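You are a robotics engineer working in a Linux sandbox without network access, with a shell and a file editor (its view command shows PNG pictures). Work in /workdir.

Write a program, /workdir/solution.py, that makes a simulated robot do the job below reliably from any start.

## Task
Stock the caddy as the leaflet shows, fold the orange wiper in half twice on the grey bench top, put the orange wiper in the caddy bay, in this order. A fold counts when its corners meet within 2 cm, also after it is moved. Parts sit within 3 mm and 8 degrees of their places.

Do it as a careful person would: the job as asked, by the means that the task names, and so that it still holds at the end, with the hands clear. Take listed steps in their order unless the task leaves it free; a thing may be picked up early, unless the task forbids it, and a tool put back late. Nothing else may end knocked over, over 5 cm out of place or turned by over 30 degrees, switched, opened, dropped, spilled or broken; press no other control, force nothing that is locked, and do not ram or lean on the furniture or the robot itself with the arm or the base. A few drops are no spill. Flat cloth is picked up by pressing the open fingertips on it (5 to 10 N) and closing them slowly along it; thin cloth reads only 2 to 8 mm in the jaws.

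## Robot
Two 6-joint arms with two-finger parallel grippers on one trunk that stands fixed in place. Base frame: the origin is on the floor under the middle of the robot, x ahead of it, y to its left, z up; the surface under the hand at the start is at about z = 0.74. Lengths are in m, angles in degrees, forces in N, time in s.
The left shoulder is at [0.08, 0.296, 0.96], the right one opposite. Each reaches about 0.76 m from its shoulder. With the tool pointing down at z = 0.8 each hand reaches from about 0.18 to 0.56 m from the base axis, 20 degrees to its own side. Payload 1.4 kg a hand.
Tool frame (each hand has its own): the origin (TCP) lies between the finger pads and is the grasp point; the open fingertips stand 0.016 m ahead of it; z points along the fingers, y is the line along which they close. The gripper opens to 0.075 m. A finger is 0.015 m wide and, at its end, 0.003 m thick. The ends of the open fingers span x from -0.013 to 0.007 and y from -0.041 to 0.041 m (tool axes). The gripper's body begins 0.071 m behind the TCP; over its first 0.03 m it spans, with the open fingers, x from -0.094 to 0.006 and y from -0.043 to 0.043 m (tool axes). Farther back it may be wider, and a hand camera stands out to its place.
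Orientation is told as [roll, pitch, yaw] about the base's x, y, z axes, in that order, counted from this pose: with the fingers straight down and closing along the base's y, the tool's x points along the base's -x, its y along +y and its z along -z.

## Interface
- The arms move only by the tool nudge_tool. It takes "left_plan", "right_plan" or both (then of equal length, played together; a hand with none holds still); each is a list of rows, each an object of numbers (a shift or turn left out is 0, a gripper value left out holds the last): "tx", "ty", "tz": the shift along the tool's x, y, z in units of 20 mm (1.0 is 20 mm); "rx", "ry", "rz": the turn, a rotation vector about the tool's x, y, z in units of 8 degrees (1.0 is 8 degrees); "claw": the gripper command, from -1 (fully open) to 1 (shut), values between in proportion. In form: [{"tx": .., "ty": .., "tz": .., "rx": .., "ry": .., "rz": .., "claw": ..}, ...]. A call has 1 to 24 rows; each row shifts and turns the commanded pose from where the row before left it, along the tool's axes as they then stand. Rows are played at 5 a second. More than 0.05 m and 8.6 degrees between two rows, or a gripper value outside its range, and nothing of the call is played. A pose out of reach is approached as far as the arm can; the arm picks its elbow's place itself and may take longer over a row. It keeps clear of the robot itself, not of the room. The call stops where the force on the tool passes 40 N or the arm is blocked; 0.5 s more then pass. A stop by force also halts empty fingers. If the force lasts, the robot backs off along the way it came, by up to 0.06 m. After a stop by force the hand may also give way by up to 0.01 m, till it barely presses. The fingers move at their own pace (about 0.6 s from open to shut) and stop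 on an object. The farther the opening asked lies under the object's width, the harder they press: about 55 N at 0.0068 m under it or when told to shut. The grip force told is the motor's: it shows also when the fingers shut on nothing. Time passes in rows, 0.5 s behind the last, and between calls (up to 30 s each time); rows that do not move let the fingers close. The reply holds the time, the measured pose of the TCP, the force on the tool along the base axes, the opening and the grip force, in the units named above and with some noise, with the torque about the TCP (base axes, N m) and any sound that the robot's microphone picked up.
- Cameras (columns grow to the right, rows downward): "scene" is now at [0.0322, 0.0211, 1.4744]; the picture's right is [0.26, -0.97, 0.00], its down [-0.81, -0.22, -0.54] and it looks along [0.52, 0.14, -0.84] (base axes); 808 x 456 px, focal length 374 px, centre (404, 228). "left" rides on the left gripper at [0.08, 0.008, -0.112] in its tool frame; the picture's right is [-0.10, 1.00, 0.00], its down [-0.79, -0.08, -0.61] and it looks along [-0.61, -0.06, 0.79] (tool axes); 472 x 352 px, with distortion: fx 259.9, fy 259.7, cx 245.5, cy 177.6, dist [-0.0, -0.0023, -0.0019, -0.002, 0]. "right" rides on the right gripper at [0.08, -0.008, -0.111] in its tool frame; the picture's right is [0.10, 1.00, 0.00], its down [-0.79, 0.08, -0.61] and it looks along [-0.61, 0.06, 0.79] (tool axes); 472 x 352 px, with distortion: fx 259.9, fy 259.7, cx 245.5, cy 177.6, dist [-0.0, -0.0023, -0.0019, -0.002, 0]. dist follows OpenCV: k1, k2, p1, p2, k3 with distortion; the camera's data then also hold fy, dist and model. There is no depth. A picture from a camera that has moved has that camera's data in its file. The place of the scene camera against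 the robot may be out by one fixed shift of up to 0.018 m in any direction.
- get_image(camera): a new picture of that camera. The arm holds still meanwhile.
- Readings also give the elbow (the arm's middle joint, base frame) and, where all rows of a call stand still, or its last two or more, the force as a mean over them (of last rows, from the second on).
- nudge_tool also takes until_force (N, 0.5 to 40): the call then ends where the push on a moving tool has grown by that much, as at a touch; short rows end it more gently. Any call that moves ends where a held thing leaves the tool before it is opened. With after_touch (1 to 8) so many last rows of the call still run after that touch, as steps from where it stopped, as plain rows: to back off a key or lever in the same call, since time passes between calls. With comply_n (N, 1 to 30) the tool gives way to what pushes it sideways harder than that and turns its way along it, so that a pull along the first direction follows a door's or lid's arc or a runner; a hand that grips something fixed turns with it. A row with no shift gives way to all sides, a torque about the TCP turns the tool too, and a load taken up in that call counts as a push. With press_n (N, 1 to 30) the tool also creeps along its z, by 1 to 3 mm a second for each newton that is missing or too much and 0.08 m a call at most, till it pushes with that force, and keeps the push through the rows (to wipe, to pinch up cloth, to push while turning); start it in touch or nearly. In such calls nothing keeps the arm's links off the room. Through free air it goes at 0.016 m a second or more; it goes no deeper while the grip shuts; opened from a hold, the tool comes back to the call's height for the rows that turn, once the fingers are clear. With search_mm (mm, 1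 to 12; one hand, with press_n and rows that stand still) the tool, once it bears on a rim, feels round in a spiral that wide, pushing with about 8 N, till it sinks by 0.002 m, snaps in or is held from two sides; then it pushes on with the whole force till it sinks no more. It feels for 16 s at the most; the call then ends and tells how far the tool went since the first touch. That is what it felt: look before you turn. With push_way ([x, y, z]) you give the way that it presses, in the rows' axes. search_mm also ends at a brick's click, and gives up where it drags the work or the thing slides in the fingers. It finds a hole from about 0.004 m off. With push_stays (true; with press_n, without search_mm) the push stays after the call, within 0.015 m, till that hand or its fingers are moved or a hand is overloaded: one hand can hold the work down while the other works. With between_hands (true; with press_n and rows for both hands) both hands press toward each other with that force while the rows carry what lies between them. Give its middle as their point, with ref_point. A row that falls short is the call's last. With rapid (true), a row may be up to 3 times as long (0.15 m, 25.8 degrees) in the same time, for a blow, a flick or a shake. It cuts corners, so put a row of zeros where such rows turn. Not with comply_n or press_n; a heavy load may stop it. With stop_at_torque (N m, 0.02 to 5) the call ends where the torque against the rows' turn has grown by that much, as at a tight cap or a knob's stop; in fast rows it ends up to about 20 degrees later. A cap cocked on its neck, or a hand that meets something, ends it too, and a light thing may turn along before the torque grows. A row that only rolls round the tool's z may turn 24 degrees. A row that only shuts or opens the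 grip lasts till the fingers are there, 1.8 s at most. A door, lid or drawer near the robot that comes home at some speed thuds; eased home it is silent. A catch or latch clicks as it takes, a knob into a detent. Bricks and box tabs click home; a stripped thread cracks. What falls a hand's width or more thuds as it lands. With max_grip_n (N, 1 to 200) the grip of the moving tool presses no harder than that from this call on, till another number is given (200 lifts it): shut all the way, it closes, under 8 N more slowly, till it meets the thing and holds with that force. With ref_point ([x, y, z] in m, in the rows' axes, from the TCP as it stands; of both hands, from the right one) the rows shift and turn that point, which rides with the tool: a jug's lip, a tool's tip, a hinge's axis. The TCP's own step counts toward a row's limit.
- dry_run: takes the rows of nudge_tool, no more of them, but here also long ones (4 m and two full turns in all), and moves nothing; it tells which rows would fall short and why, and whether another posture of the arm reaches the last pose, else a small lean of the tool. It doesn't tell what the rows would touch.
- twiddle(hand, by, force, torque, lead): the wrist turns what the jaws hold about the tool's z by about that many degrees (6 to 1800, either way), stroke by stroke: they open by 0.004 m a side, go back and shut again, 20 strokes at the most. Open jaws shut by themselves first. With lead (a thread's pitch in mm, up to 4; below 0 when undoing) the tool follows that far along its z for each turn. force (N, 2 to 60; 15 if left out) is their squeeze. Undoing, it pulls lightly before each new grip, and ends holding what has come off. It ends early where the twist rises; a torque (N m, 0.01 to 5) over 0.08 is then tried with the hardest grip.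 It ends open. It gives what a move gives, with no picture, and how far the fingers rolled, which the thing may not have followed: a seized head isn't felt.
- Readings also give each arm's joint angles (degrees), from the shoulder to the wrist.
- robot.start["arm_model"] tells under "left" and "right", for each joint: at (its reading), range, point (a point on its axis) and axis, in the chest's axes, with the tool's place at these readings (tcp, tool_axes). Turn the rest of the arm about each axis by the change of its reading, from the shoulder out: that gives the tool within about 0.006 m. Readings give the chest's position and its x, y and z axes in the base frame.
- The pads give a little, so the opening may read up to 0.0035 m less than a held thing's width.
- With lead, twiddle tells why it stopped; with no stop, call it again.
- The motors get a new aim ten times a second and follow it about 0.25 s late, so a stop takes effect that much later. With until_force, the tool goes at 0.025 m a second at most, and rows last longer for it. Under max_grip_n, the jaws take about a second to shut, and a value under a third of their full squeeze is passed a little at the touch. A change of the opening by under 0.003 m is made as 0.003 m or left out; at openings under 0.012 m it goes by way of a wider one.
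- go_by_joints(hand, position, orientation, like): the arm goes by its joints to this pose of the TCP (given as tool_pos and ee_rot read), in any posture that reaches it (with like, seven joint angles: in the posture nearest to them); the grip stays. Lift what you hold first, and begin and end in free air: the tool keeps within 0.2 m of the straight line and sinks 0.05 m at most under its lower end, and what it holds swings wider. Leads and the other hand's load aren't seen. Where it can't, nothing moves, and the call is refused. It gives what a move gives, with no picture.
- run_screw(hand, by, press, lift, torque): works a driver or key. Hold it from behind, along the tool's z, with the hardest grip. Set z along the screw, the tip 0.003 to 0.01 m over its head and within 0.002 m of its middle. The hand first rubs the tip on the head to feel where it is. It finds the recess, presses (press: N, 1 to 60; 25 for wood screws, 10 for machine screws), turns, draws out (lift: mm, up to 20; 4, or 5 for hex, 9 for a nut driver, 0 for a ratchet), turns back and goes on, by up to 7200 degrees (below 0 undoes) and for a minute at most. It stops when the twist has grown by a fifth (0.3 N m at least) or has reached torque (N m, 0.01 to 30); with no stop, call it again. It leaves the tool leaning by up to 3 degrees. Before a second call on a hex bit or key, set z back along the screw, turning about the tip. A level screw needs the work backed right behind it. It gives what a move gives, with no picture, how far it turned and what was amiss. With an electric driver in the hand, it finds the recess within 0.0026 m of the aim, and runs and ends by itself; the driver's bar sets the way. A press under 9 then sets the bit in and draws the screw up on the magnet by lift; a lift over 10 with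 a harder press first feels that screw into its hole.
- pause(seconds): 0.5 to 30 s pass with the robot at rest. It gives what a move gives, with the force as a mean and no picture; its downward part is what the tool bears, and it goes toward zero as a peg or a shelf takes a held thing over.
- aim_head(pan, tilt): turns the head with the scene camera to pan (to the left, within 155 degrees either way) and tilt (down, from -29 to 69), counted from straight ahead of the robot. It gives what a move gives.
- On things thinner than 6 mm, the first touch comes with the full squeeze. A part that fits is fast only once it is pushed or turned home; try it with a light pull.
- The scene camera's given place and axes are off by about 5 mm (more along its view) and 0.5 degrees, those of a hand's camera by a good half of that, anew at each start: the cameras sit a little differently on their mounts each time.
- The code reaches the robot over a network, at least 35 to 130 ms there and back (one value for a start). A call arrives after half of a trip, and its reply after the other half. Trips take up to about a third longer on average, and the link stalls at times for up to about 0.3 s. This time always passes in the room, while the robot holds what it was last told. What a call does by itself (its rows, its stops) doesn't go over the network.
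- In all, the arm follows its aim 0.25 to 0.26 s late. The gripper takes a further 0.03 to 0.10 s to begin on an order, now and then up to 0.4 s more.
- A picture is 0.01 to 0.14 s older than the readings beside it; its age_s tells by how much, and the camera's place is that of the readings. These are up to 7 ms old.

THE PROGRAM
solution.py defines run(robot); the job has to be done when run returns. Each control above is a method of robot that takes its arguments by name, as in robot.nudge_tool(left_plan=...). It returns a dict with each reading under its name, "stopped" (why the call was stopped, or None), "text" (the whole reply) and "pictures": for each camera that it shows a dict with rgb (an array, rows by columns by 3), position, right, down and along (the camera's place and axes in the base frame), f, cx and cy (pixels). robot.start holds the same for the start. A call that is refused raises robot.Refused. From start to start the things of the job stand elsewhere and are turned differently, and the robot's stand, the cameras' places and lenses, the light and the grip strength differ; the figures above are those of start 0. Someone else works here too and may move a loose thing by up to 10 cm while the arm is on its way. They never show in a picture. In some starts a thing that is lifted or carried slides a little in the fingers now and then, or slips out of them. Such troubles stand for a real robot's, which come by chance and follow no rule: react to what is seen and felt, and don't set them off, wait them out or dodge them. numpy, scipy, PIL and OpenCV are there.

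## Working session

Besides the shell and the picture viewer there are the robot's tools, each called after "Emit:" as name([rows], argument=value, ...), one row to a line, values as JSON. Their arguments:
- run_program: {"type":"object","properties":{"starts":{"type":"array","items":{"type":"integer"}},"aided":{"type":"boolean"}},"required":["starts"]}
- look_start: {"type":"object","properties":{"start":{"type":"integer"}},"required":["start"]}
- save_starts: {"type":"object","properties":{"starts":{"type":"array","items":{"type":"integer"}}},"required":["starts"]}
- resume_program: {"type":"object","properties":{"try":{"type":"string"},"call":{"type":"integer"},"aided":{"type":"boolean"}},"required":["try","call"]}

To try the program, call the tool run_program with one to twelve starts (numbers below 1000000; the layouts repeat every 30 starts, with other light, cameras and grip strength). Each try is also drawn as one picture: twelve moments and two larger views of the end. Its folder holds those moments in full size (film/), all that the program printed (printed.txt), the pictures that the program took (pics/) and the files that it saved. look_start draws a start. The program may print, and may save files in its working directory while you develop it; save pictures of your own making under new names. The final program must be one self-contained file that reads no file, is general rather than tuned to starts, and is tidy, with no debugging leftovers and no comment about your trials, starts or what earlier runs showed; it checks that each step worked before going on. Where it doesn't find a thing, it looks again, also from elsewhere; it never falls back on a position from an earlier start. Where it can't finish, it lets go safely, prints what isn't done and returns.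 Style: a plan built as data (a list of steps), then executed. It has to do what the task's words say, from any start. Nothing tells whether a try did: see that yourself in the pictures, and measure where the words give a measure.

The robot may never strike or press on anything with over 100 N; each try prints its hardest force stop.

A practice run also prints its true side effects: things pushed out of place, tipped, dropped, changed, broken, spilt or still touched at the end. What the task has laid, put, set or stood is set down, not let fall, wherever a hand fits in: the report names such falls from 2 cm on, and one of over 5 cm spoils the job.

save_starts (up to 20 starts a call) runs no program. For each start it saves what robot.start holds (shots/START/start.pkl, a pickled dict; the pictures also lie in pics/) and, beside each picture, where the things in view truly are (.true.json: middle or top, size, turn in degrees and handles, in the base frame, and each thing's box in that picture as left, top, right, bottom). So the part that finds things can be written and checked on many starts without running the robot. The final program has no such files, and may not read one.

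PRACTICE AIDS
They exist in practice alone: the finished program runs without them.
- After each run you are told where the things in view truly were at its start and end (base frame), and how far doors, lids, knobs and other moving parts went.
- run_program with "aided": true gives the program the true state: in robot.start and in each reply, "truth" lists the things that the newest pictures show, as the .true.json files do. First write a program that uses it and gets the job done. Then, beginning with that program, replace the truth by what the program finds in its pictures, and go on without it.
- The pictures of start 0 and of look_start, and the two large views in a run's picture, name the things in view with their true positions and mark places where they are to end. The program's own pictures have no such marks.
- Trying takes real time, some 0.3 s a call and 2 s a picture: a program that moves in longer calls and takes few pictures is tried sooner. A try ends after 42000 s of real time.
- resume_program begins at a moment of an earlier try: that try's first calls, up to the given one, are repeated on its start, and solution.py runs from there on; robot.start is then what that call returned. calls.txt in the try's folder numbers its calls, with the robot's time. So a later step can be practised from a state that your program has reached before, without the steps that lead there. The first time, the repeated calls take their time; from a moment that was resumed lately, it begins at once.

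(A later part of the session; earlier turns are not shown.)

View /workdir/view/v.png

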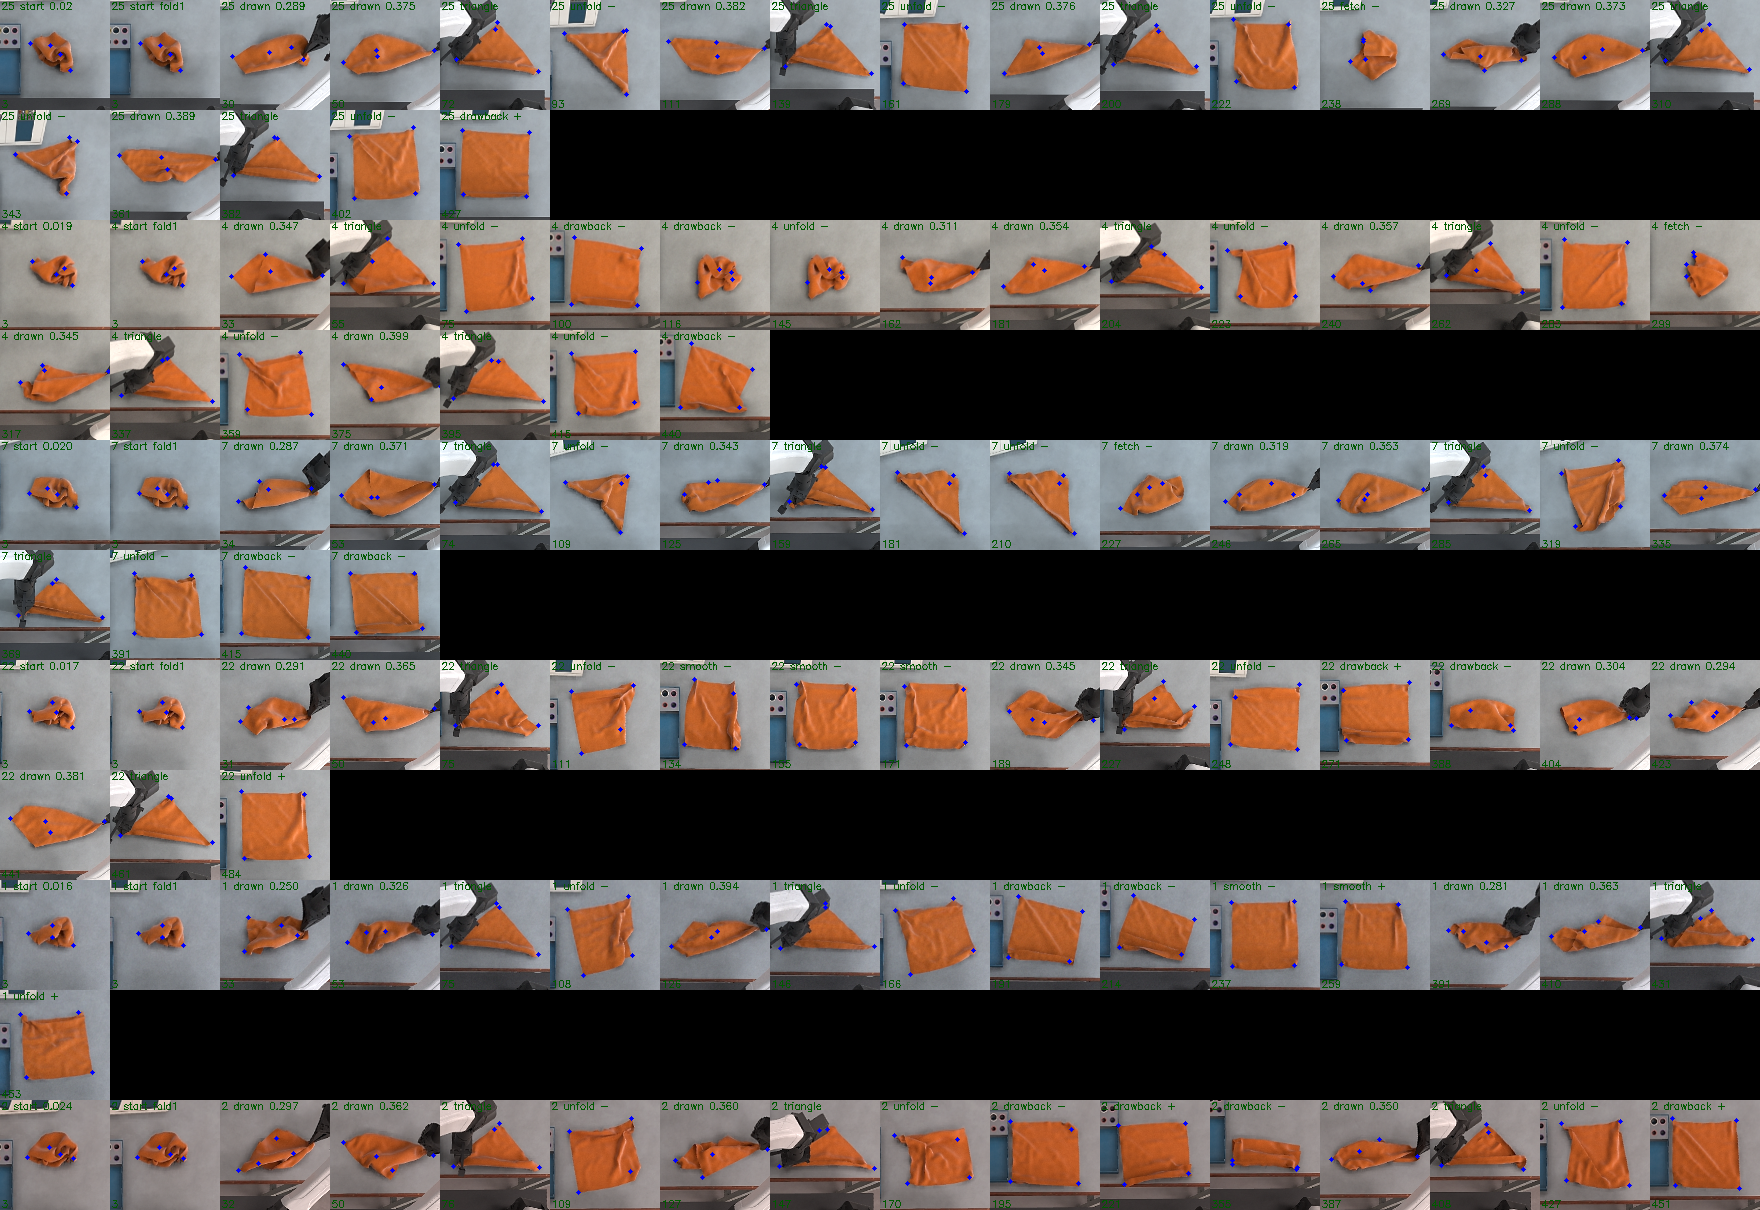

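```bash
cd /workdir/dev; python3 build.py; cat > s2.py <<'EOF'
import sys,glob,re,pickle,numpy as np,cv2,io,contextlib
import lib
from lib import *
def states(runs):
    for D in sorted(sum([glob.glob(f'../runs/{r}') for r in runs],[])):
        R=[(int(m[1]),m[2],m[3]) for l in open(D+'/log.txt') for m in [re.match(r'\[\d+s c(\d+) t[\d.]+\] RESULT (\w+) (\w+)',l)] if m]
        cal=pickle.load(open(glob.glob(D+'/s*_cal.pkl')[0],'rb')); vs={}
        for f in sorted(glob.glob(D+'/v*scene.pkl')):
            d=pickle.load(open(f,'rb')); vs[d['calls']]=f
        for k,(c,name,ok) in enumerate(R):
            if name in('unfold','drawback','smooth','align','fetch') and c in vs:
                v=load_view(vs[c]); lib._D.truth=v.truth; arms={h:Arm(h,np.array(cal['arms'][h][0])) for h in SIDE}
                room=dev_room(cal['caddy'],arms); room.trailed={'unfold':180,'drawback':0}.get(name)
                yield D.split('/')[-1].replace('_start',':'),c,name,ok,(R+[(0,'','')])[k+1][1],v,room
def tile(v,text,S=130,marks=()):
    w=v.truth['orange wiper']; mid=at_height(w['centre'],0.742); g=np.linspace(0.21,-0.21,S); im=np.clip(v.sample(v.project(mid+g[:,None,None]*level(0)+g[None,:,None]*level(90)))*1.2,0,255).astype(np.uint8)[...,::-1].copy()
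    for pts,col,r in ((w['own_corners'],(255,0,0),2),(marks,(0,255,0),4)):
        for q in pts:
            q=v.on_plane(v.project(np.array(q)),mid[2]); cv2.circle(im,(int(S/2-(q[1]-mid[1])*S/0.42),int(S/2-(q[0]-mid[0])*S/0.42)),r,col,-1 if r==2 else 1)
    for k,t in enumerate(text): cv2.putText(im,t,(1,9+k*(S-12)),0,0.36,(0,70,0))
    return im
def sheet(ims,cols):
    ims=ims+[ims[0]*0]*(-len(ims)%cols); cv2.imwrite('../view/v.png',np.vstack([np.hstack(ims[i:i+cols]) for i in range(0,len(ims),cols)]))
if __name__=='__main__':
    for R,c,name,ok,nxt,v,room in states(sys.argv[1].split(',')):
        o=Outline(v)
        if o.area>0.055 and ok=='False' and nxt in('unfold','fetch','smooth') or name=='drawback' and ok=='False' and o.area>0.07:
            b=io.StringIO()
            with contextlib.redirect_stdout(b):
                near=near_hem(o,0.03); holds=near and hem_holds(room,near,edge_gathers); hem=hem_to_smooth(room,o); room.trailed is not None and middle_line(room,o)
            t=re.sub(r'np.float64|\s+',' ',b.getvalue()); t=re.sub(r'(hem cost [\d.]+ \d+) \[.*?\] \[.*?\]',r'\1',t)
            print(R,c,name,'->',nxt,round(o.area/0.0853,2),'x',round(o.points[:,0].min(),3),'front',round(room.front,2),'n',len(o.corners),t[:210])
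EOF
python3 s2.py '143_*'
```

```text
143:0 152 drawback -> drawback 0.97 x 0.278 front 0.26 n 4 hem False [0.005 0.002 0.005 0.008] 0.98 chosen 2.039356120447059 [(-92, 0), (88, 0)] hem cost 2.6 0 hem True [0.005 0.007 0.002 0.02 ] 0.98 
143:1 108 unfold -> unfold 0.8 x 0.303 front 0.21 n 4 hem False [0.064 0.002 0.001 0.038] 0.8 hem cost 2.9 0 hem cost 6.0 0 hem cost 6.8 180 hem cost 7.9 0 hem cost 10.5 180 hem cost 12.4 180 hem False [0.064 0.002 0.001 0.057] 0.8 
143:1 191 drawback -> drawback 0.85 x 0.255 front 0.21 n 4 hem False [0.01 0.001 0.003 0.008] 0.85 chosen 1.9444231030398336 [(-97, 5), (83, 0)] hem cost 1.8 0 hem True [0.011 0.001 0.001 0.01 ] 0.85 chosen 5.4214085945999715 [(-105, 0), (-90, 0)] 
143:1 214 drawback -> smooth 0.7 x 0.234 front 0.21 n 3 hem cost 1.7 0 hem True [0.009 0. 0. 0.01 ] 0.7 chosen 6.6101514946235955 [(-112, 0), (-97, -5)] 
143:1 237 smooth -> smooth 0.97 x 0.276 front 0.21 n 3 hem cost 3.3 0 
143:10 337 unfold -> smooth 0.77 x 0.369 front 0.31 n 4 hem False [0.04 0.007 0.004 0.03 ] 0.77 hem cost 5.8 0 hem cost 6.5 0 hem cost 8.3 180 hem cost 8.7 180 hem False [0.04 0.007 0.004 0.037] 0.77 
143:10 360 smooth -> unfold 0.75 x 0.324 front 0.31 n 4 hem cost 8.4 0 hem cost 9.9 180 hem cost 12.6 180 
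143:2 109 unfold -> unfold 0.86 x 0.324 front 0.26 n 3 hem cost 5.1 0 hem cost 6.3 0 hem cost 8.2 180 hem cost 24.0 180 
143:2 195 drawback -> drawback 0.95 x 0.278 front 0.26 n 4 hem False [0.009 0.008 0.004 0.006] 0.95 chosen 1.9523195992989852 [(-93, 0), (-93, 0)] hem cost 5.8 0 hem True [0.028 0.002 0.001 0.026] 0.95 
143:22 111 unfold -> smooth 0.73 x 0.317 front 0.21 n 4 hem False [0.096 0.002 0.002 0.04 ] 0.73 hem cost 3.8 0 hem cost 6.5 0 hem False [0.096 0.002 0.002 0.054] 0.73 
143:22 134 smooth -> smooth 0.77 x 0.283 front 0.21 n 4 hem False [0.05 0.001 0. 0.025] 0.77 hem cost 5.4 0 hem cost 6.0 0 
143:22 155 smooth -> smooth 0.9 x 0.301 front 0.21 n 4 hem cost 7.1 0 hem cost 7.2 0 hem cost 8.0 0 
143:22 171 smooth -> unfold 0.9 x 0.304 front 0.21 n 4 hem cost 7.4 0 hem cost 7.5 0 hem cost 8.6 0 
143:25 161 unfold -> unfold 0.94 x 0.286 front 0.16 n 4 hem cost 6.7 0 hem cost 8.7 0 hem cost 8.8 0 hem cost 10.5 0 hem cost 14.4 180 
143:25 222 unfold -> fetch 0.86 x 0.294 front 0.16 n 4 hem False [0.026 0.002 0.004 0.024] 0.86 chosen 2.0737499447510497 [(-96, 15), (-96, 0)] hem cost 5.5 0 hem cost 6.4 0 hem cost 9.5 0 hem False [0.026 0.002 0.004 0.043] 0.86 
143:3 412 unfold -> unfold 0.83 x 0.337 front 0.31 n 3 hem cost 5.1 0 hem cost 5.7 0 hem cost 11.4 180 
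143:4 100 drawback -> drawback 0.95 x 0.27 front 0.26 n 4 hem False [0.006 0.005 0.002 0.015] 0.95 chosen 2.6538057519100735 [(-91, 5), (89, 0)] hem cost 1.7 0 hem True [0.001 0.004 0.001 0.019] 0.95 
143:4 223 unfold -> unfold 0.76 x 0.317 front 0.26 n 3 hem cost 10.8 0 hem cost 16.8 0 
143:4 283 unfold -> fetch 0.93 x 0.304 front 0.26 n 4 hem False [0.012 0.004 0.001 0.016] 0.94 chosen 2.0986589616929936 [(-85, 0), (-85, 0)] hem cost 5.7 0 hem False [0.012 0.004 0.001 0.018] 0.94 
143:4 359 unfold -> unfold 0.82 x 0.333 front 0.26 n 4 hem cost 4.8 0 hem cost 6.5 0 hem cost 9.5 0 hem cost 11.0 180 hem cost 18.5 0 
143:5 328 unfold -> smooth 0.91 x 0.318 front 0.26 n 3 hem cost 2.9 0 
143:5 334 smooth -> smooth 0.91 x 0.318 front 0.26 n 4 hem False [0.009 0.002 0. 0.038] 0.91 hem cost 3.0 0 
143:5 340 smooth -> smooth 0.91 x 0.318 front 0.26 n 4 hem False [0.009 0.002 0. 0.038] 0.91 hem cost 3.0 0 
143:5 346 smooth -> unfold 0.91 x 0.319 front 0.26 n 4 hem False [0.009 0.003 0.001 0.038] 0.91 hem cost 3.0 0 
143:7 319 unfold -> unfold 0.68 x 0.318 front 0.26 n 5 hem False [0.056 0.029 0.002 0.039] 0.68 hem False [0.013 0.029 0.001 0.046] 0.68 hem cost 6.0 0 hem cost 13.0 0 hem False [0.013 0.029 0.001 0.095] 0.68 
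143:7 415 drawback -> drawback 0.96 x 0.266 front 0.26 n 5 hem False [0.008 0.002 0.002 0.007] 0.96 chosen 1.6505031104668408 [(-93, 5), (87, 0)] hem cost 3.2 0 hem True [0. 0.008 0.002 0.018] 0.96 
143:7 440 drawback ->  0.89 x 0.254 front 0.26 n 5 hem False [0.002 0.005 0.003 0.021] 0.89 hem cost 3.7 0 hem True [0.008 0.01 0.004 0.017] 0.89 /workdir/dev/lib.py:1913: RuntimeWarning: Mean of empty slice.
  return heading_of(self.points[np.linalg.norm(self.points - tip, axis=1) < 0.03].mean(0) - tip)
numpy/_core/_methods.py:136: RuntimeWarning: invalid value encountered in divide
  ret = um.true_divide(
```

```bash
cd /workdir/dev; for R in 143_start1 143_start5; do awk '/RESULT align True/{on=1} on{print} /RESULT stow/{on=0}' ../runs/$R/log.txt | grep -E "wiper (closed|flip|down|fold2|# stow|hanging|# align)|aims|edge off|PEEK|closed \[0|chosen" | sed -E 's/array//g; s/np.float64//g; s/^\[[0-9]*s (c[0-9]*) t[0-9.]*\]/\1/; s/sides.*//; s/ +/ /g; s/(\.[0-9]{4})[0-9]+/\1/g' | uniq | cut -c1-150; done; grep -A9 "c328 .*RESULT" ../runs/143_start5/log.txt | cut -c1-170
```

```text
c317 chosen 0.0 [(-4, 0, ([ 0.3318, -0.3222]))]
c319 edge off left [(0.0014), (0.0021)]
c325 wiper closed [[0.305, -0.041, 0.744], [0.301, -0.042, 0.748], [0.305, -0.272, 0.789], [0.31, -0.281, 0.789]] 0.43 0.789 
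c325 closed [0.0029]
c327 wiper flip [[0.305, -0.041, 0.744], [0.302, -0.042, 0.749], [0.307, -0.131, 0.839], [0.306, -0.145, 0.844]] 0.29 0.862 
c328 edge off right [(-0.0020), (0.0041)]
c330 wiper flip [[0.305, -0.041, 0.744], [0.302, -0.042, 0.749], [0.311, -0.085, 0.799], [0.313, -0.096, 0.806]] 0.25 0.834 
c331 edge off right [(0.0023), (0.0006)]
c333 wiper flip [[0.305, -0.041, 0.744], [0.3, -0.041, 0.743], [0.334, -0.032, 0.754], [0.316, -0.046, 0.761]] 0.24 0.804 
c333 aims [ 0.2982 -0.0407 0.742 ] [ 0.3403 -0.0723 0.756 ] {'left': ([0.2882, 0.33 , 1.1413]), 'right': ([ 0.338 , -0.0739, 0.7554])}
c334 wiper down [[0.305, -0.041, 0.744], [0.3, -0.041, 0.743], [0.334, -0.032, 0.754], [0.316, -0.046, 0.761]] 0.24 0.804 
c336 wiper fold2 [[0.305, -0.041, 0.742], [0.298, -0.042, 0.741], [0.323, -0.026, 0.741], [0.313, -0.042, 0.747]] 0.25 0.771 
c337 chosen 0.1 [(0, 0, ([ 0.325 , -0.0615]))]
c339 PEEK fold2 95
c341 chosen 0.0 [(-1, 0, ([ 0.3566, -0.1676]))]
c343 edge off left [(0.0037), None]
c349 wiper closed [[0.305, -0.04, 0.742], [0.299, -0.04, 0.742], [0.321, -0.023, 0.744], [0.31, -0.039, 0.748]] 0.23 0.792 
c349 closed [0.007]
c352 wiper hanging [[0.284, 0.171, 0.805], [0.277, 0.17, 0.811], [0.292, 0.181, 0.797], [0.282, 0.18, 0.818]] 0.11 0.938 
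c354 wiper down [[0.285, 0.155, 0.745], [0.278, 0.156, 0.746], [0.297, 0.176, 0.747], [0.282, 0.164, 0.745]] 0.23 0.787 
c357 chosen 0.1 [(0, 0, ([0.2965, 0.1105]))]
c359 PEEK stow 102
c361 wiper # stow [[0.268, -0.209, 0.741], [0.267, -0.203, 0.743], [0.277, -0.186, 0.741], [0.269, -0.2, 0.743]] 0.18 0.805 
c445 chosen 0.0 [(-5, 0, ([ 0.3297, -0.2948]))]
c447 edge off left [(0.0039), (0.0032)]
c454 wiper closed [[0.287, -0.009, 0.741], [0.289, -0.015, 0.747], [0.313, -0.257, 0.782], [0.314, -0.256, 0.786]] 0.47 0.786 
c454 closed [0.0024]
c456 wiper flip [[0.288, -0.009, 0.741], [0.289, -0.015, 0.748], [0.315, -0.112, 0.83], [0.313, -0.113, 0.828]] 0.3 0.844 
c457 edge off right [(0.0005), (0.0073)]
c459 wiper flip [[0.288, -0.009, 0.741], [0.289, -0.015, 0.748], [0.325, -0.067, 0.793], [0.322, -0.07, 0.79]] 0.28 0.815 
c460 edge off right [(-0.0004), (-1.3535e-05)]
c462 wiper flip [[0.288, -0.009, 0.741], [0.289, -0.013, 0.748], [0.331, -0.038, 0.755], [0.327, -0.039, 0.748]] 0.26 0.771 
c463 aims [ 0.2854 -0.0128 0.742 ] [ 0.3271 -0.044 0.756 ] {'left': ([0.2872, 0.3296, 1.1388]), 'right': ([ 0.3277, -0.0436, 0.7555])}
c464 wiper down [[0.288, -0.009, 0.741], [0.288, -0.013, 0.748], [0.335, -0.035, 0.755], [0.331, -0.036, 0.747]] 0.26 0.77 
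c466 wiper fold2 [[0.288, -0.009, 0.741], [0.288, -0.013, 0.748], [0.328, -0.03, 0.745], [0.325, -0.035, 0.745]] 0.26 0.766 
c467 chosen 0.2 [(0, 0, ([ 0.3225, -0.0415]))]
c469 PEEK fold2 131
c471 chosen 0.0 [(-2, 0, ([ 0.3447, -0.1485]))]
c473 edge off left [(0.0084), None]
c481 wiper closed [[0.288, -0.012, 0.741], [0.288, -0.017, 0.748], [0.329, -0.035, 0.744], [0.324, -0.039, 0.743]] 0.21 0.803 
c481 closed [0.007]
c484 wiper hanging [[0.332, 0.246, 0.81], [0.336, 0.262, 0.814], [0.354, 0.27, 0.835], [0.352, 0.27, 0.841]] 0.12 0.932 
c486 wiper down [[0.335, 0.236, 0.751], [0.335, 0.245, 0.745], [0.35, 0.252, 0.761], [0.349, 0.242, 0.761]] 0.21 0.795 
c489 chosen 0.0 [(0, 0, ([0.3545, 0.2085]))]
c491 PEEK stow 138
c493 wiper # stow [[0.338, 0.216, 0.745], [0.328, 0.236, 0.745], [0.338, 0.207, 0.756], [0.329, 0.2, 0.751]] 0.24 0.788 
[1081s c328 t512.5] RESULT unfold False
[1081s c328 t512.5] hem cost 2.9 0 [ 0.5902 -0.0197  0.742 ] [ 0.6037 -0.3278  0.742 ]
[1081s c328 t512.5] chosen 15.3 [(3, 50, array([ 0.5802, -0.0517])), (3, 15, array([ 0.5897, -0.2978]))]
[1082s c328 t512.5] track right 9 2010.0
[1086s c330 t518.2] closer left [ 0.5902 -0.0197] [32. 13.] True
[1087s c331 t518.2] closer right [ 0.6037 -0.3278] [-1. 16.] True
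[1087s c331 t518.2] TROUBLE spread the hands cannot take the wiper where it lies
[1089s c332 t520.0] track right 9 0.6
[1093s c334 t525.3] # spread 0.0774
[1093s c334 t525.3] tips [([0.421, -0.348], 136, [0.16, 0.072], 0.0), ([0.604, -0.328], 86, [0.232, 0.168], 0.003), ([0.59, -0.02], 90, [0.28, 0.16], 0.004), ([0.317, -0.
```

```bash
cd /workdir/runs; for R in $(ls | awk -F_ '$1>=100 && $1<=140'); do v=$(grep -E "# (start|fold1|turn|fold2|stow) fold1 err" $R/log.txt 2>/dev/null | sed -E 's/.*# ([a-z0-9]+) fold1 err \[ *([0-9.]+) +([0-9.]+) *\] all ([0-9.]+)/\1 \2 \3 \4/' | awk '{if($1=="fold2"||$1=="stow") printf "%s%s=%d ", p,$1,$4*1000; p=($1=="fold2"||$1=="stow")?"":sprintf("[%d/%d a%d] ",$2*1000,$3*1000,$4*1000)}'); [ -n "$v" ] && echo "$R: $v"; done; cd ../dev; for f in old_66[b-o].py; do echo -n "$f: "; grep -A1 "^def fold_second" $f | tail -1 | cut -c1-150; done; python3 full.py 4 0.8 143_start1:86,88,90,92,93,94,95,98,100,101,102,103
```

```text
105_start22: [17/17 a301] fold2=239 
108_start10: [24/17 a289] fold2=37 stow=39 
115_start10: [64/67 a306] fold2=74 stow=76 
116_start10: [24/10 a303] fold2=26 stow=34 
118_start10: [6/18 a295] fold2=295 
119_start3: [12/20 a292] fold2=39 stow=91 
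120_start10: [13/20 a294] fold2=24 stow=193 
120_start2: [13/3 a288] fold2=38 stow=41 
120_start22: [17/10 a290] fold2=59 stow=31 stow=64 
120_start4: [8/9 a288] fold2=40 stow=7 
120_start6: [20/38 a296] fold2=44 stow=56 
124_start4: [28/26 a300] fold2=298 
127_start4: [24/29 a287] fold2=46 
128_start4: [15/32 a300] fold2=82 
130_start4: [22/10 a306] fold2=300 
131_start4: [22/10 a306] fold2=236 
132_start4: [22/10 a306] fold2=83 stow=108 
134_start4: [22/10 a306] fold2=45 stow=49 
135_start4: [10/19 a296] fold2=25 stow=115 
137_start0: [28/25 a299] fold2=39 [21/14 a304] fold2=18 stow=91 
137_start22: [5/7 a301] fold2=23 stow=179 
137_start7: [16/10 a296] fold2=25 stow=156 
138_start22: [4/13 a296] fold2=296 
139_start22: [7/16 a301] fold2=71 
140_start22: [30/17 a311] fold2=32 stow=40 
old_66b.py:     corner = folding_corner(room)
old_66c.py:     """Lift the doubled cloth by its middle and lay it out with the new crease nearest."""
old_66d.py: old_66e.py:     """Lift the doubled cloth by its middle and lay it out with the new crease nearest."""
old_66f.py:     """Bring the doubled cloth's left end over onto its right one, low and with its edge curled up."""
old_66g.py:     """Bring the doubled cloth's left end over onto its right one, low and with its edge curled up."""
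old_66h.py:     """Bring the doubled cloth's left end over onto its right one, low and with its edge curled up."""
old_66i.py:     """Bring the doubled cloth's left end over onto its right one, low and with its edge curled up."""
old_66j.py:     near = Hem.near(outline)
old_66k.py:     """Hang the doubled cloth from its near corners, lay its lower half out, and bring the held corners back onto the lower ones."""
old_66l.py:     """Lift the doubled cloth by its waist until the halves hang, and lay them down with the corners toward the robot."""
old_66m.py:     """Hang the doubled cloth from its near edge, lay its lower half out, and bring the held edge back onto the lower one."""
old_66n.py:     """Take the corners at the doubled cloth's right end and bring them over onto those at its left end."""
old_66o.py:     """Lift the doubled cloth by its waist until the halves hang, and lay them down with the new crease toward the robot."""
```

View /workdir/view/v.png

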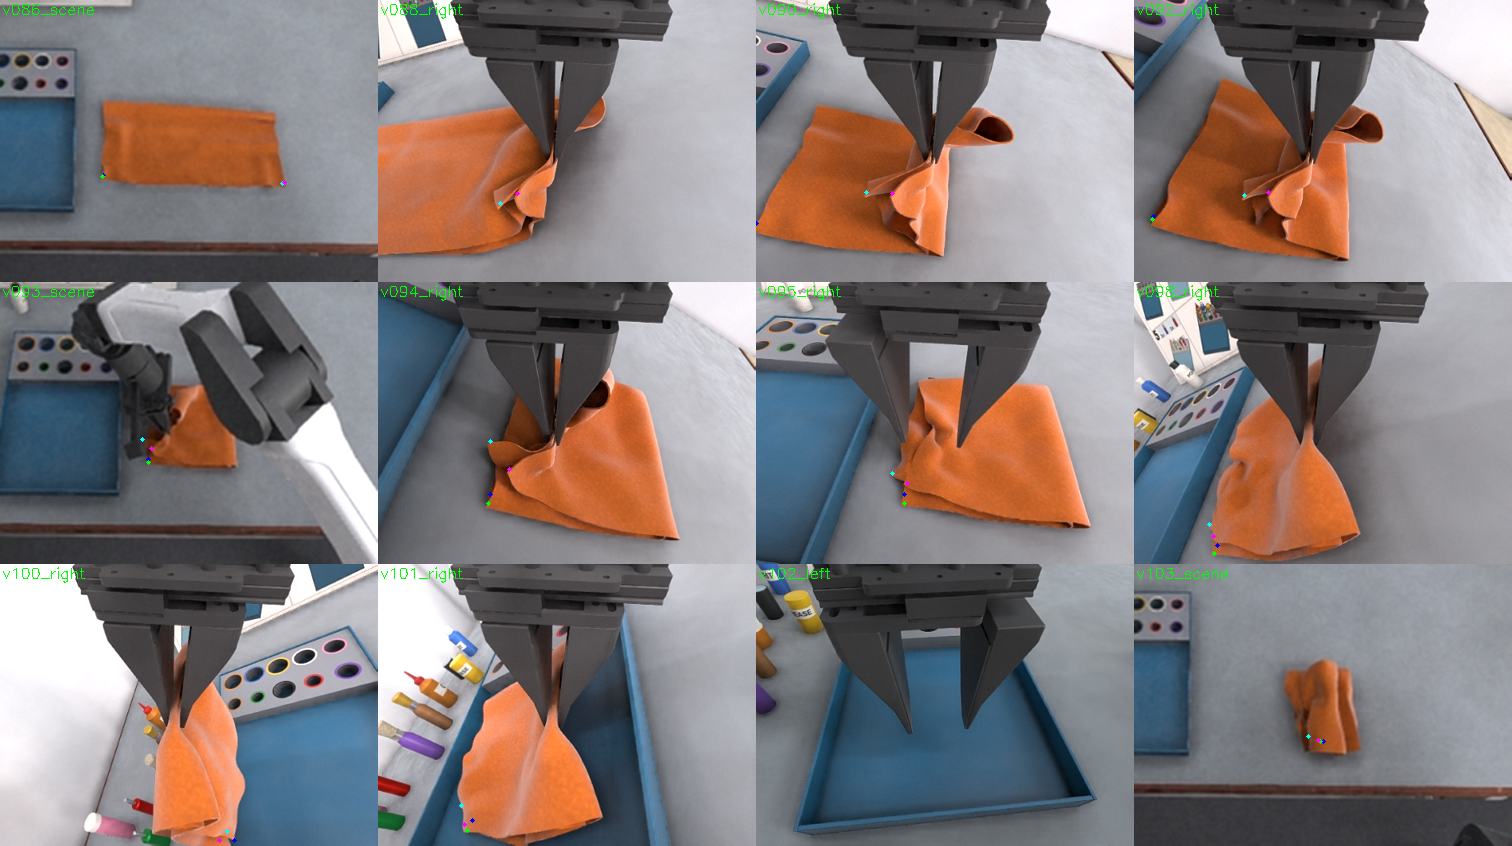

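```bash
cd /workdir/dev; cat > f2.py <<'EOF'
import re,glob,sys,numpy as np,ast
np.set_printoptions(precision=0,suppress=True,linewidth=200)
C=lambda l:np.array(ast.literal_eval(re.search(r'\[\[.*\]\]',l)[0]))
for f in sorted(sum([glob.glob(f'../runs/{r}*/log.txt') for r in sys.argv[1:]],[])):
    L=open(f).read().split('\n')
    for i,l in enumerate(L):
        if 'RESULT fold2' not in l: continue
        j=max([k for k in range(i) if 'RESULT' in L[k] or '# start' in L[k]] or [0]); seg=L[j:i]
        b=C([x for x in L[:j+3] if 'wiper #' in x][-1]); o=np.argsort(-b[:,1]); ids=list(o[:2][np.argsort(b[o[:2],2])])+list(o[2:][np.argsort(-b[o[2:],2])])
        def show(c): return ' '.join(f'({1e3*p[0]:.0f},{1e3*p[1]:.0f},{1e3*p[2]:.0f})' for p in (c[ids]-c[ids[0]])[1:])
        k=next((k for k in range(i+1,len(L)) if 'RESULT' in L[k]),len(L)); nxt=L[i:k]
        g=lambda S,t:[show(C(x)) for x in S if t in x][-1:] or ['-']
        print(f.split('/')[2],re.search(r'c\d+',l)[0],'down',*g(seg,'wiper down'),'| end',*g(seg,'wiper # fold2'),'| hang',*g(nxt,'wiper hanging'),'| laid',*g(nxt,'wiper down'),'| stow',*g(nxt,'wiper # stow'))
EOF
python3 f2.py 135 137 140 143; python3 s1.py 137 0,22,7 'RESULT fold' 6; cp ../view/v.png ../view/a.png; sed -n 1,60p src/00_head.py | grep -vE '^\s*$' | sed -n 14,60p; sed -n 1,40p src/10_arm.py | grep -E "^[A-Z_, ]+ =|^ +\(|^ +\["
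```

```text
135_start4 c43 down (-19,2,0) (-14,-14,41) (-7,-20,23) | end (-19,2,0) (-9,19,11) (-4,-6,15) | hang (37,68,66) (37,90,58) (38,82,89) | laid (-25,72,10) (-34,93,17) (-7,80,28) | stow (-54,74,0) (-62,97,0) (-42,82,29)
137_start0 c120 down (-28,1,3) (-21,-16,24) (3,-15,26) | end (-27,0,3) (-17,6,-2) (11,12,5) | hang (0,-284,4) (12,-270,-250) (-15,-15,-236) | laid - | stow -
137_start0 c303 down (1,8,2) (0,-12,21) (16,-12,16) | end (0,9,2) (3,2,8) (12,0,12) | hang (12,-30,-26) (41,97,67) (67,101,62) | laid (-2,-32,-2) (-34,45,10) (-9,56,17) | stow (-2,-32,0) (-44,38,0) (-16,56,19)
137_start22 c176 down (-6,-3,0) (3,-17,38) (9,-18,23) | end (-7,-3,0) (2,17,7) (6,-5,13) | hang (54,146,106) (54,170,127) (55,145,127) | laid (-40,151,12) (-40,175,34) (-39,150,34) | stow (-64,148,1) (-65,165,25) (-70,142,25)
137_start7 c192 down (-3,-4,9) (3,-33,26) (6,-31,14) | end (-3,-4,1) (-1,21,2) (1,14,13) | hang (27,41,14) (46,122,116) (45,119,121) | laid (50,48,0) (-52,138,6) (-51,136,12) | stow (49,50,0) (-68,141,3) (-68,135,7)
140_start22 c43 down (-27,-14,0) (-14,-39,37) (1,-32,19) | end (-27,-13,0) (-12,8,20) (-3,-20,10) | hang (-3,-9,9) (-12,21,17) (4,7,56) | laid (-8,1,0) (-21,14,14) (-6,-24,20) | stow (-7,1,0) (-20,14,15) (-4,-23,18)
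143_start1 c341 down (-5,0,-1) (29,9,10) (11,-5,17) | end (-7,-1,-1) (18,15,-1) (8,-1,5) | hang (-7,-1,6) (8,10,-8) (-2,9,13) | laid (-7,1,1) (12,21,2) (-3,9,0) | stow (-1,6,2) (9,23,0) (1,9,2)
143_start5 c471 down (0,-4,7) (43,-27,6) (47,-26,14) | end (0,-4,7) (37,-26,4) (40,-21,4) | hang (4,16,4) (20,24,31) (22,24,25) | laid (0,9,-6) (14,6,10) (15,16,10) | stow (-10,20,0) (-9,-16,6) (0,-9,11)
from scipy.spatial.distance import cdist
from scipy.spatial.transform import Rotation
BENCH_Z = 0.74
UP = np.array([0.0, 0.0, 1.0])
class Trouble(Exception):
    """A step could not be done."""
# ---------------------------------------------------------------- poses
def pose_of(point, axes=np.eye(3)):
    pose = np.eye(4)
    pose[:3, :3], pose[:3, 3] = axes, point
    return pose
def small_motion(six):
    """The pose given by a shift and a rotation vector in radians."""
    return pose_of(six[:3], Rotation.from_rotvec(six[3:6]).as_matrix())
def turn_about_z(angle):
    return small_motion([0, 0, 0, 0, 0, np.radians(angle)])
def six_of(pose):
    return np.r_[pose[:3, 3], Rotation.from_matrix(pose[:3, :3]).as_rotvec()]
def between(start, end):
    """The end pose as seen from the start pose."""
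    return np.linalg.solve(start, end)
def carry(pose, points):
    return np.asarray(points) @ pose[:3, :3].T + pose[:3, 3]
def shifted(pose, by):
    return pose_of(pose[:3, 3] + by, pose[:3, :3])
SIDE = {"left": 1.0, "right": -1.0}
SHOULDER_OUT, UPPER_ARM, FOREARM, WRIST, HAND, TCP_ASIDE = 0.02, 0.264, 0.2522, 0.074, 0.1666, 0.044
FOREARM_BEND = np.radians(13.76)
JOINT_RANGE = np.array([[-148, 173], [-88, 118], [2, 175], [-88, 88], [2, 178], [-118, 118]], float)
PLAY = 0.16
FRICTION = np.array([0.22, 0.68, 0.52, 0.25, 0.24, 0.28])
STIFFNESS = np.array([80.0, 80.0, 80.0, 11.0, 11.0, 10.0])
FULL_OPENING = 0.075
FINGER_END = np.array([0.0, 0.0, 0.016])
CAMERA_PLACE = np.array([0.08, 0.0, -0.112])
FINGER_SHAPE = [(0.014, -0.010, 0.003), (0.005, -0.018, 0.004), (-0.005, -0.027, 0.005), (-0.015, -0.036, 0.007),
                (-0.027, -0.047, 0.012), (-0.040, -0.060, 0.017), (-0.057, -0.090, 0.023)]
```

```bash
cd /workdir/dev; cat src/40_room.py | grep -vE '^\s*$' | sed -n 1,175p
```

```text
# ---------------------------------------------------------------- keeping clear
# Balls along an arm: shares of shoulder, elbow and the two wrist points, and the radius.
ARM_BALLS = np.array([(0, 1 - s, s, 0, 0.045) for s in np.linspace(0, 1.06, 6)] + [(0, 0, 0.3, 0.7, 0.042)])
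WRIST_MOTOR = 0.055, 0.03
TRUNK = (-0.3, -0.44, 0.825), (0.166, 0.44, 0.94)
# The leaflet's frame stands in the middle of its lower edge and leans back with it.
LEAFLET_LEAN, LEAFLET_BOX = 35.0, ((0, -0.215, -0.02), (0.3, 0.215, 0.33))
TWEAKS = np.array(list(product(range(-70, 71, 10), range(-70, 71, 10), (-30, 0, 30))), float)
def other(hand):
    return "left" if hand == "right" else "right"
def box_distance(points, low, high):
    outside = np.maximum(np.subtract(low, points), points - high)
    return np.linalg.norm(np.maximum(outside, 0), axis=-1) + np.minimum(outside.max(-1), 0)
def arm_balls(hand, points, axes, opening):
    """Middles and radii of balls that fill hand and arm at these tool points and axes."""
    balls = hand_balls(hand, opening)
    joints = arm_points(hand, solve_arm(hand, points, axes)[0])
    root, _, first, second = np.moveaxis(joints, -2, 0)
    motor = second + WRIST_MOTOR[0] * unit(np.cross(second - first, np.cross(UP, root - arm_root(hand))))
    middles = [points[..., None, :] + balls[:, :3] @ np.swapaxes(axes, -1, -2), ARM_BALLS[:, :4] @ joints, motor[..., None, :]]
    return np.concatenate(middles, -2), np.r_[balls[:, 3], ARM_BALLS[:, 4], WRIST_MOTOR[1]]
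def balls_at(hand, pose, opening=0.04):
    return arm_balls(hand, pose[:3, 3], pose[:3, :3], opening)
def balls_apart(balls, others):
    """The least gap between an arm in many postures and the other one, with the berth that the robot keeps."""
    (middles, radii), (other_middles, other_radii) = balls, others
    berth = np.select([radii > 0.04, radii > 0.025], [0.02, 0.008])
    gaps = (cdist(middles.reshape(-1, 3), other_middles) - other_radii - berth).min(1)
    return (gaps.reshape(middles.shape[:-1]) - radii - berth).min(-1)
@dataclass
class Room:
    """The arms, and what stands on and around the bench."""
    arms: dict
    caddy: np.ndarray
    front: float
    wall: float
    leaflet: np.ndarray
    parts: dict = field(default_factory=dict)
    held: Part = None
    last_hold: np.ndarray = field(default_factory=lambda: at_height(arm_root(PART_HAND) + 0.15 * level(0), BENCH_Z))
    just_surveyed: bool = True
    goes: list = field(default_factory=list)
    trailed: float = None
    def shift_caddy(self, caddy):
        self.caddy = caddy
        self.parts |= {kind: replace(part, foot=kind.seat(caddy).foot) for kind, part in self.parts.items() if part.seated}
    def floor(self, points):
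        """The height of what lies under points: the bench, the bay's floor or the rest of the caddy."""
        local = carry(np.linalg.inv(self.caddy), points)[..., :2]
        in_bay, on_caddy = (np.abs(local - BAY_MIDDLE[:2]) < BAY_HALF).all(-1), (np.abs(local) < CADDY_HALF).all(-1)
        return np.select([in_bay, on_caddy], [BAY_Z, DECK_Z], BENCH_Z)
    def distance(self, points, but=None):
        """How far points are from everything other than the bench top."""
        local = carry(np.linalg.inv(self.caddy), points)
        outer = box_distance(local, np.r_[-CADDY_HALF, 0], np.r_[CADDY_HALF, RIM_Z])
        bay = box_distance(local - BAY_MIDDLE, (-BAY_HALF, -BAY_HALF, 0), (BAY_HALF, BAY_HALF, 2))
        gaps = [np.maximum(outer, -bay), self.wall - points[..., 1], box_distance(points, *TRUNK),
                box_distance(carry(np.linalg.inv(self.leaflet), points), *LEAFLET_BOX)]
        return np.min(gaps + [part.distance(points) for kind, part in self.parts.items() if kind != but], 0)
    def clearance(self, balls, but=None):
        """The least gap that balls leave; the fingers' small ones may come down to the bench."""
        middles, radii = balls
        above = np.where(radii > 0.0075, middles[..., 2] - BENCH_Z, np.inf)
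        return (np.minimum(self.distance(middles, but), above) - radii).min(-1)
def crowding(gaps, wanted):
    """A cost that is nothing at the wanted gap and steep toward no gap."""
    return 30 * (np.maximum(wanted - gaps, 0) / wanted) ** 2 + 300 * (gaps < 0.15 * wanted)
def plan_track(room, hand, wishes, others, opening, free_end, berth, stiffness):
    """Poses that keep the wished fingertip places, turned as little as reach and clearance need.
    The first wish is where the hand is; others lists the other arm's balls at each wish.
    stiffness tells how much a turn about each of the base's axes counts.
    """
    arm, balls = room.arms[hand], [balls_at(hand, wish, opening) for wish in wishes[1:]]
    if (all(arm.reaches(wish[:3, 3], wish[:3, :3], 0.012 + 0.016 * free_end) for wish in wishes[1:])
            and min(map(room.clearance, balls)) > 0.02 + berth and min(map(balls_apart, balls, others[1:])) > 0.035 + 2 * berth):
        return wishes[1:]
    turns = Rotation.from_rotvec(TWEAKS, degrees=True).as_matrix()
    changes = cdist(TWEAKS, TWEAKS, "sqeuclidean") / 20**2
    sizes = TWEAKS**2 @ stiffness / 35**2
    total, layers = np.where(sizes > 0, np.inf, 0), []
    for wish, beside in zip(wishes[1:], others[1:]):
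        axes = turns @ wish[:3, :3]
        points = tip_of(wish) - tip_in(axes)
        fits, spare = arm.reaches(points, axes), arm.leeway(points, axes)[0]
        costs = sizes + 2000 + 5000 * np.maximum(0.012 - spare, 0)
        if fits.any():
            balls = arm_balls(hand, points[fits], axes[fits], opening)
            costs[fits] = (sizes[fits] + crowding(room.clearance(balls), 0.02 + berth)
                           + crowding(balls_apart(balls, beside) - 0.01, 0.025 + 2 * berth))
        through = total[:, None] + changes
        layers.append((through.argmin(0), points, axes))
        total = through.min(0) + costs
    choice, track = (total + 300 * np.maximum(0.028 - spare, 0)).argmin() if free_end else sizes.argmin(), []
    dbg('track', hand, len(wishes), round(total[choice], 1))  #dbg
    for before, points, axes in reversed(layers):
        track.insert(0, pose_of(points[choice], axes[choice]))
        choice = before[choice]
    return track
def plan_tracks(rig, room, wishes, jaws, *how):
    """Tracks for one hand or both through equally many wished poses."""
    count = len(next(iter(wishes.values())))
    tracks = {hand: [arm.pose] + list(wishes.get(hand, [arm.pose] * count)) for hand, arm in rig.arms.items()}
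    for hand in wishes:
        beside = [balls_at(other(hand), pose) for pose in tracks[other(hand)]]
        widest = max(rig.arms[hand].opening, jaws.get(hand, 0))
        tracks[hand][1:] = plan_track(room, hand, tracks[hand], beside, widest, *how)
    balls = {hand: [balls_at(hand, pose, rig.arms[hand].opening) for pose in track] for hand, track in tracks.items()}
    for gaps in [list(map(balls_apart, *balls.values()))] + [list(map(room.clearance, balls[hand])) for hand in wishes]:
        if min(gaps) < min(gaps[0] - 0.003, 0.0):
            dbg('gaps', np.round(gaps, 3))  #dbg
            raise Trouble("there is no free way for the arms")
    return {hand: tracks[hand][1:] for hand in wishes}
def follow(rig, room, wishes, free_end=True, stiffness=(1, 1, 1), **options):
    """Take hands through wished poses; where the robot refuses a posture, go on with a wider berth."""
    for berth in (0.0, 0.015, 0.03):
        tracks = plan_tracks(rig, room, wishes, options.get("jaws", {}), free_end, berth, stiffness)
        stopped = rig.move(tracks, **options)
        if stopped != "out of reach":
            break
        done = np.argmin(sum(cdist([tip_of(pose) for pose in way], [tip_of(rig.arms[hand].pose)])
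                             for hand, way in wishes.items()))
        wishes = {hand: way[done:] for hand, way in wishes.items()}
    if stopped or max(gap(rig.arms[hand].pose, track[-1])[0] for hand, track in tracks.items()) > 0.045:
        raise Trouble(f"a move was cut short ({stopped or 'out of reach'})")
def heading_for(hand, pose):
    """The tool's heading if it were stood upright, counted from the way that its arm points."""
    x, z = pose[:3, 0], pose[:3, 2]
    radial = heading_of(pose[:3, 3] - arm_root(hand))
    return radial + wrapped(heading_of(-x - x[2] / (1 - z[2]) * (z - UP)) - radial)
def turning(hand, start, end, share):
    """Axes part of the way between two poses, going round by the side that the wrist allows."""
    first, last = heading_for(hand, start), heading_for(hand, end)
    untwisted = blend(start @ turn_about_z(first), end @ turn_about_z(last), share)
    return (untwisted @ turn_about_z(-first - share * (last - first)))[:3, :3]
def tip_in(axes):
    """The point between the fingertips' rear edges, at the height of their lowest point, from the TCP."""
    return axes @ (FINGER_END + [0.007, 0, 0]) - UP * 0.015 * np.maximum(axes[..., 2:, 0], 0)
def tip_of(pose):
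    return pose[:3, 3] + tip_in(pose[:3, :3])
def at_tip(tip, axes):
    return pose_of(tip - tip_in(axes), axes)
def arch(hand, start, end, height, count=8):
    """Wished poses that rise to a height, cross over and come down."""
    first, last = tip_of(start), tip_of(end)
    tops = [at_height(tip, max(tip[2], height)) for tip in (first, last)]
    shares = np.linspace(0, 1, count - 1)
    return [at_tip(tops[0] + share * (tops[1] - tops[0]), turning(hand, start, end, share)) for share in shares] + [end]
def travel(rig, room, goals, height=BENCH_Z + 0.13, **options):
    """Take hands to poses: over an arch of a height, or directly where they are close by."""
    gaps = np.array([gap(rig.arms[hand].pose, goal) for hand, goal in goals.items()])
    close_by = (gaps < (0.06, 50)).all()
    ways = {hand: arch(hand, rig.arms[hand].pose, goal, 0 if close_by else height, 3 if close_by else 8) for hand, goal in goals.items()}
    follow(rig, room, ways, free_end=False, **options)
```

```bash
cd /workdir/dev; python3 - <<'EOF'
p='src/66_folding.py'; s=open(p).read()
a=s.index('def corner_pleats'); b=s.index('def sight_corner')
s=s[:a]+'''def corner_pleats(hem, corners):
    """Pleats along a hem that take the top ply alone, near its corners."""
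    ways = {hand: SIDE[hand] * hem.along for hand in corners}
    return {hand: [Pinch(corner + 0.016 * hem.inward + (0.012 + CORNER_OPENING / 2) * ways[hand], ways[hand], CORNER_OPENING,
                         ways[hand] * CORNER_OPENING / 2, hem.inward, weight=6.0)] for hand, corner in corners.items()}


def move_corners(rig, room, holds, shifts):
    """Pinch up corners of the top ply, shift them, and smooth the pleats out again."""
    hover_over(rig, room, holds, 0.025)
    holds = {hand: hold.moved(pose_of(shifts[hand])) for hand, hold in pinch_up(rig, holds).items()}
    if holds:
        tracks = {hand: [hold.pinch.at(0) + 0.022 * UP - shifts[hand] / 2, hold.pinch.at(0) + 0.015 * UP] for hand, hold in holds.items()}
        lead_wiper(rig, room, tracks, axes_of(holds), step=0.012)
        weights, openings = dict.fromkeys(holds, 6.0), line(0.003, CORNER_OPENING + 0.004, 10)
        misses = touch_down(rig, {hand: hold.pose(0) for hand, hold in holds.items()}, weights)
        rig.press({hand: [shifted(hold.pose(0), misses[hand] - each / 2 * hold.pinch.way) for each in openings] for hand, hold in holds.items()},
                  {hand: [-3 * hold.pinch.way - weights[hand] * UP] * len(openings) for hand, hold in holds.items()},
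                  dict.fromkeys(holds, openings))
        lift_off(rig, weights, 0.035)


def align_plies(rig, room, outline):
    """Bring the top ply's corners onto the lower ply's."""
    hem = Hem.near(outline)
    views = choose_holds(room, corner_pleats(hem, hem.corners))
    for _ in range(5):
        hover_over(rig, room, views, 0.045)
        lower, top = ply_corners({hand: rig.look(hand) for hand in SIDE}, hem)
        shifts = {hand: at_height(lower[hand] - top[hand], 0) for hand in SIDE}
        dbg('SHIFTS', {hand: np.round(1e3 * shift[:2]) for hand, shift in shifts.items()})  #dbg
        worst = max(map(np.linalg.norm, shifts.values()))
        if worst < 0.008:
            return
        if worst > 0.08:
            break
        holds = choose_holds(room, corner_pleats(hem, {hand: at_height(corner, WIPER_Z) for hand, corner in top.items()}))
        move_corners(rig, room, holds, {hand: shift + 0.003 * hem.inward for hand, shift in shifts.items()})
    raise Trouble("the corners of the first fold do not meet")


'''+s[b:]
s=s.replace("END_GAP, SHORT = 0.045, 0.03\nCORNER_INSET, CORNER_OPENING = 0.012, 0.036","END_GAP, SHORT, OUTWARD = 0.03, 0.038, 0.005\nCORNER_OPENING = 0.036")
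s=s.replace("track = goal.corners[\"right\"] - gap * goal.along","track = goal.corners[\"right\"] - (gap - OUTWARD) * goal.along")
a=s.index('def slip_off'); b=s.index('def fold_second')
s=s[:a]+'''def slip_off(rig, opening):
    """Open the right hand with its lower finger at rest, and draw it back, out from under the edge that it held."""
    rig.look('right'); FE('down')  #dbg
    _, across, ahead = rig.arms["right"].pose[:3, :3].T
    rig.shift({"right": opening / 2 * across * np.sign(across[2])}, jaws={"right": opening}, rest=2)
    rig.shift({"right": -0.06 * ahead}, step=0.012)


'''+s[b:]
s=s.replace("tips(rig))  #dbg\n    slip_off(rig)","tips(rig))  #dbg\n    slip_off(rig, 0.016)").replace("step=0.02)\n    slip_off(rig)","step=0.02)\n    slip_off(rig, 0.04)")
s=s.replace("- 0.01 * level(0)","- 0.014 * level(0)").replace("HALF_SIDE + 0.02, 0.016)","HALF_SIDE + 0.02, 0.023)").replace("outline.area > 0.85","outline.area > 0.83")
open(p,'w').write(s)
EOF
cat > e1.py <<'EOF'
def stack(tag):
    c=W(tag); dbg('STACK',tag,' '.join(f'({1e3*p[0]:.0f},{1e3*p[1]:.0f},{1e3*p[2]:.0f})' for p in (c[_D.ids]-c[_D.ids[0]])[1:]),'all',round(1e3*cdist(c,c).max())); return c[_D.ids]
def tidy(rig,room,z,rounds=2):
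    for k in range(rounds+1):
        o=Outline(rig.look('scene')); hem=Hem.near(o); c=stack('tidy'); idle=rig.arms['right'].balls
        hover_over(rig,room,choose_holds(room,corner_pleats(hem,{'left':at_height(c[:3].mean(0),z)}),idle),0.045); v=rig.look('left'); dbg('PEEK',v.n); dbg_save('stack',view=v.n,c=c)
        shift=at_height(c[:3].mean(0)-c[3],0)
        if k==rounds or np.linalg.norm(shift)<0.006: break
        move_corners(rig,room,choose_holds(room,corner_pleats(hem,{'left':at_height(c[3],z)}),idle),{'left':shift}); park(rig,room,['left'])
    park(rig,room)
def run(robot):
    global END_GAP,SHORT
    rig,caddy=dev_setup(robot,False); rig.look('scene'); room=dev_room(caddy,rig.arms)
    what,END_GAP,SHORT=ARGS
    o=survey(rig,'start'); c=W('start'); r=np.argsort(-c[:,1]); L=sorted(r[:2],key=lambda k:c[k,2]); R=sorted(r[2:],key=lambda k:-c[k,2]); _D.ids=L+R; _D.tops=[L[1],R[0]]
    if 'a' in what: align_plies(rig,room,o); park(rig,room); o=survey(rig,'align'); dbg('RESULT align',lies_halved(room,o))
    if 'f' in what:
        fold_second(rig,room,o); park(rig,room); o=survey(rig,'fold2'); dbg('RESULT fold2',lies_quartered(room,o))
        tidy(rig,room,WIPER_Z+0.002,2*('t' in what)); o=survey(rig,'tidy')
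    if 's' in what:
        stow_wiper(rig,room,o); park(rig,room); o=survey(rig,'stow'); dbg('RESULT stow',lies_in_bay(room,o)); tidy(rig,room,BAY_Z+0.004,0)
EOF
./B.sh e1.py '("afts",0.03,0.038)' 0 && echo ok; grep -n "RESULT" ../runs/137_start0/log.txt | head -4
```

```text
ok
61:[368s c81 t157.3] RESULT unfold True
82:[457s c99 t197.6] RESULT fold1 True
103:[545s c120 t226.5] RESULT fold2 False
178:[1100s c240 t447.3] RESULT unfold False
```

Emit:
resume_program(try="137_start0", call=99, aided=true)

```text
start 0: the program ran to its end; ended at 278 s after 63 calls; force stops 0; side effects: none; picture: runs/144_start0/film.png
truly, at the start (base frame, m): spirit bottle middle [0.304, 0.44, 0.778], turned 89.0 degrees; grease pot middle [0.709, 0.355, 0.764], turned -65.0 degrees; polish bottle middle [0.298, 0.344, 0.774], turned 88.0 degrees; swab tube middle [0.407, 0.429, 0.78], turned 78.0 degrees; brass brush middle [0.587, 0.288, 0.781], turned -69.0 degrees; go gauge middle [0.465, 0.403, 0.773], turned -94.0 degrees; loupe middle [0.537, 0.34, 0.761], turned -34.0 degrees; no-go gauge middle [0.393, 0.343, 0.773], turned -64.0 degrees; bristle brush middle [0.352, 0.333, 0.781], turned -68.0 degrees; orange wiper middle [0.424, -0.151, 0.764], its own corners [[0.425, -0.152, 0.741], [0.429, -0.251, 0.747], [0.478, -0.137, 0.753], [0.371, -0.069, 0.741]], 18% lying open; grey bench top top [0.598, -0.06, 0.74], turned -90.0 degrees; caddy bay top [0.398, 0.155, 0.744], turned -90.0 degrees; care caddy middle [0.448, 0.155, 0.752], turned -90.0 degrees
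truly, at the end (base frame, m): spirit bottle middle [0.304, 0.44, 0.778], turned 89.0 degrees; grease pot middle [0.709, 0.355, 0.764], turned -65.0 degrees; swab tube middle [0.407, 0.429, 0.78], turned 78.0 degrees; orange wiper middle [0.403, -0.15, 0.752], its own corners [[0.355, -0.245, 0.743], [0.378, -0.04, 0.747], [0.382, -0.065, 0.744], [0.453, -0.202, 0.765]], 28% lying open; grey bench top top [0.598, -0.06, 0.74], turned -90.0 degrees; caddy bay top [0.398, 0.155, 0.744], turned -90.0 degrees; care caddy middle [0.448, 0.155, 0.752], turned -90.0 degrees; leaflet middle [0.758, 0.01, 0.873], turned -88.0 degrees
```

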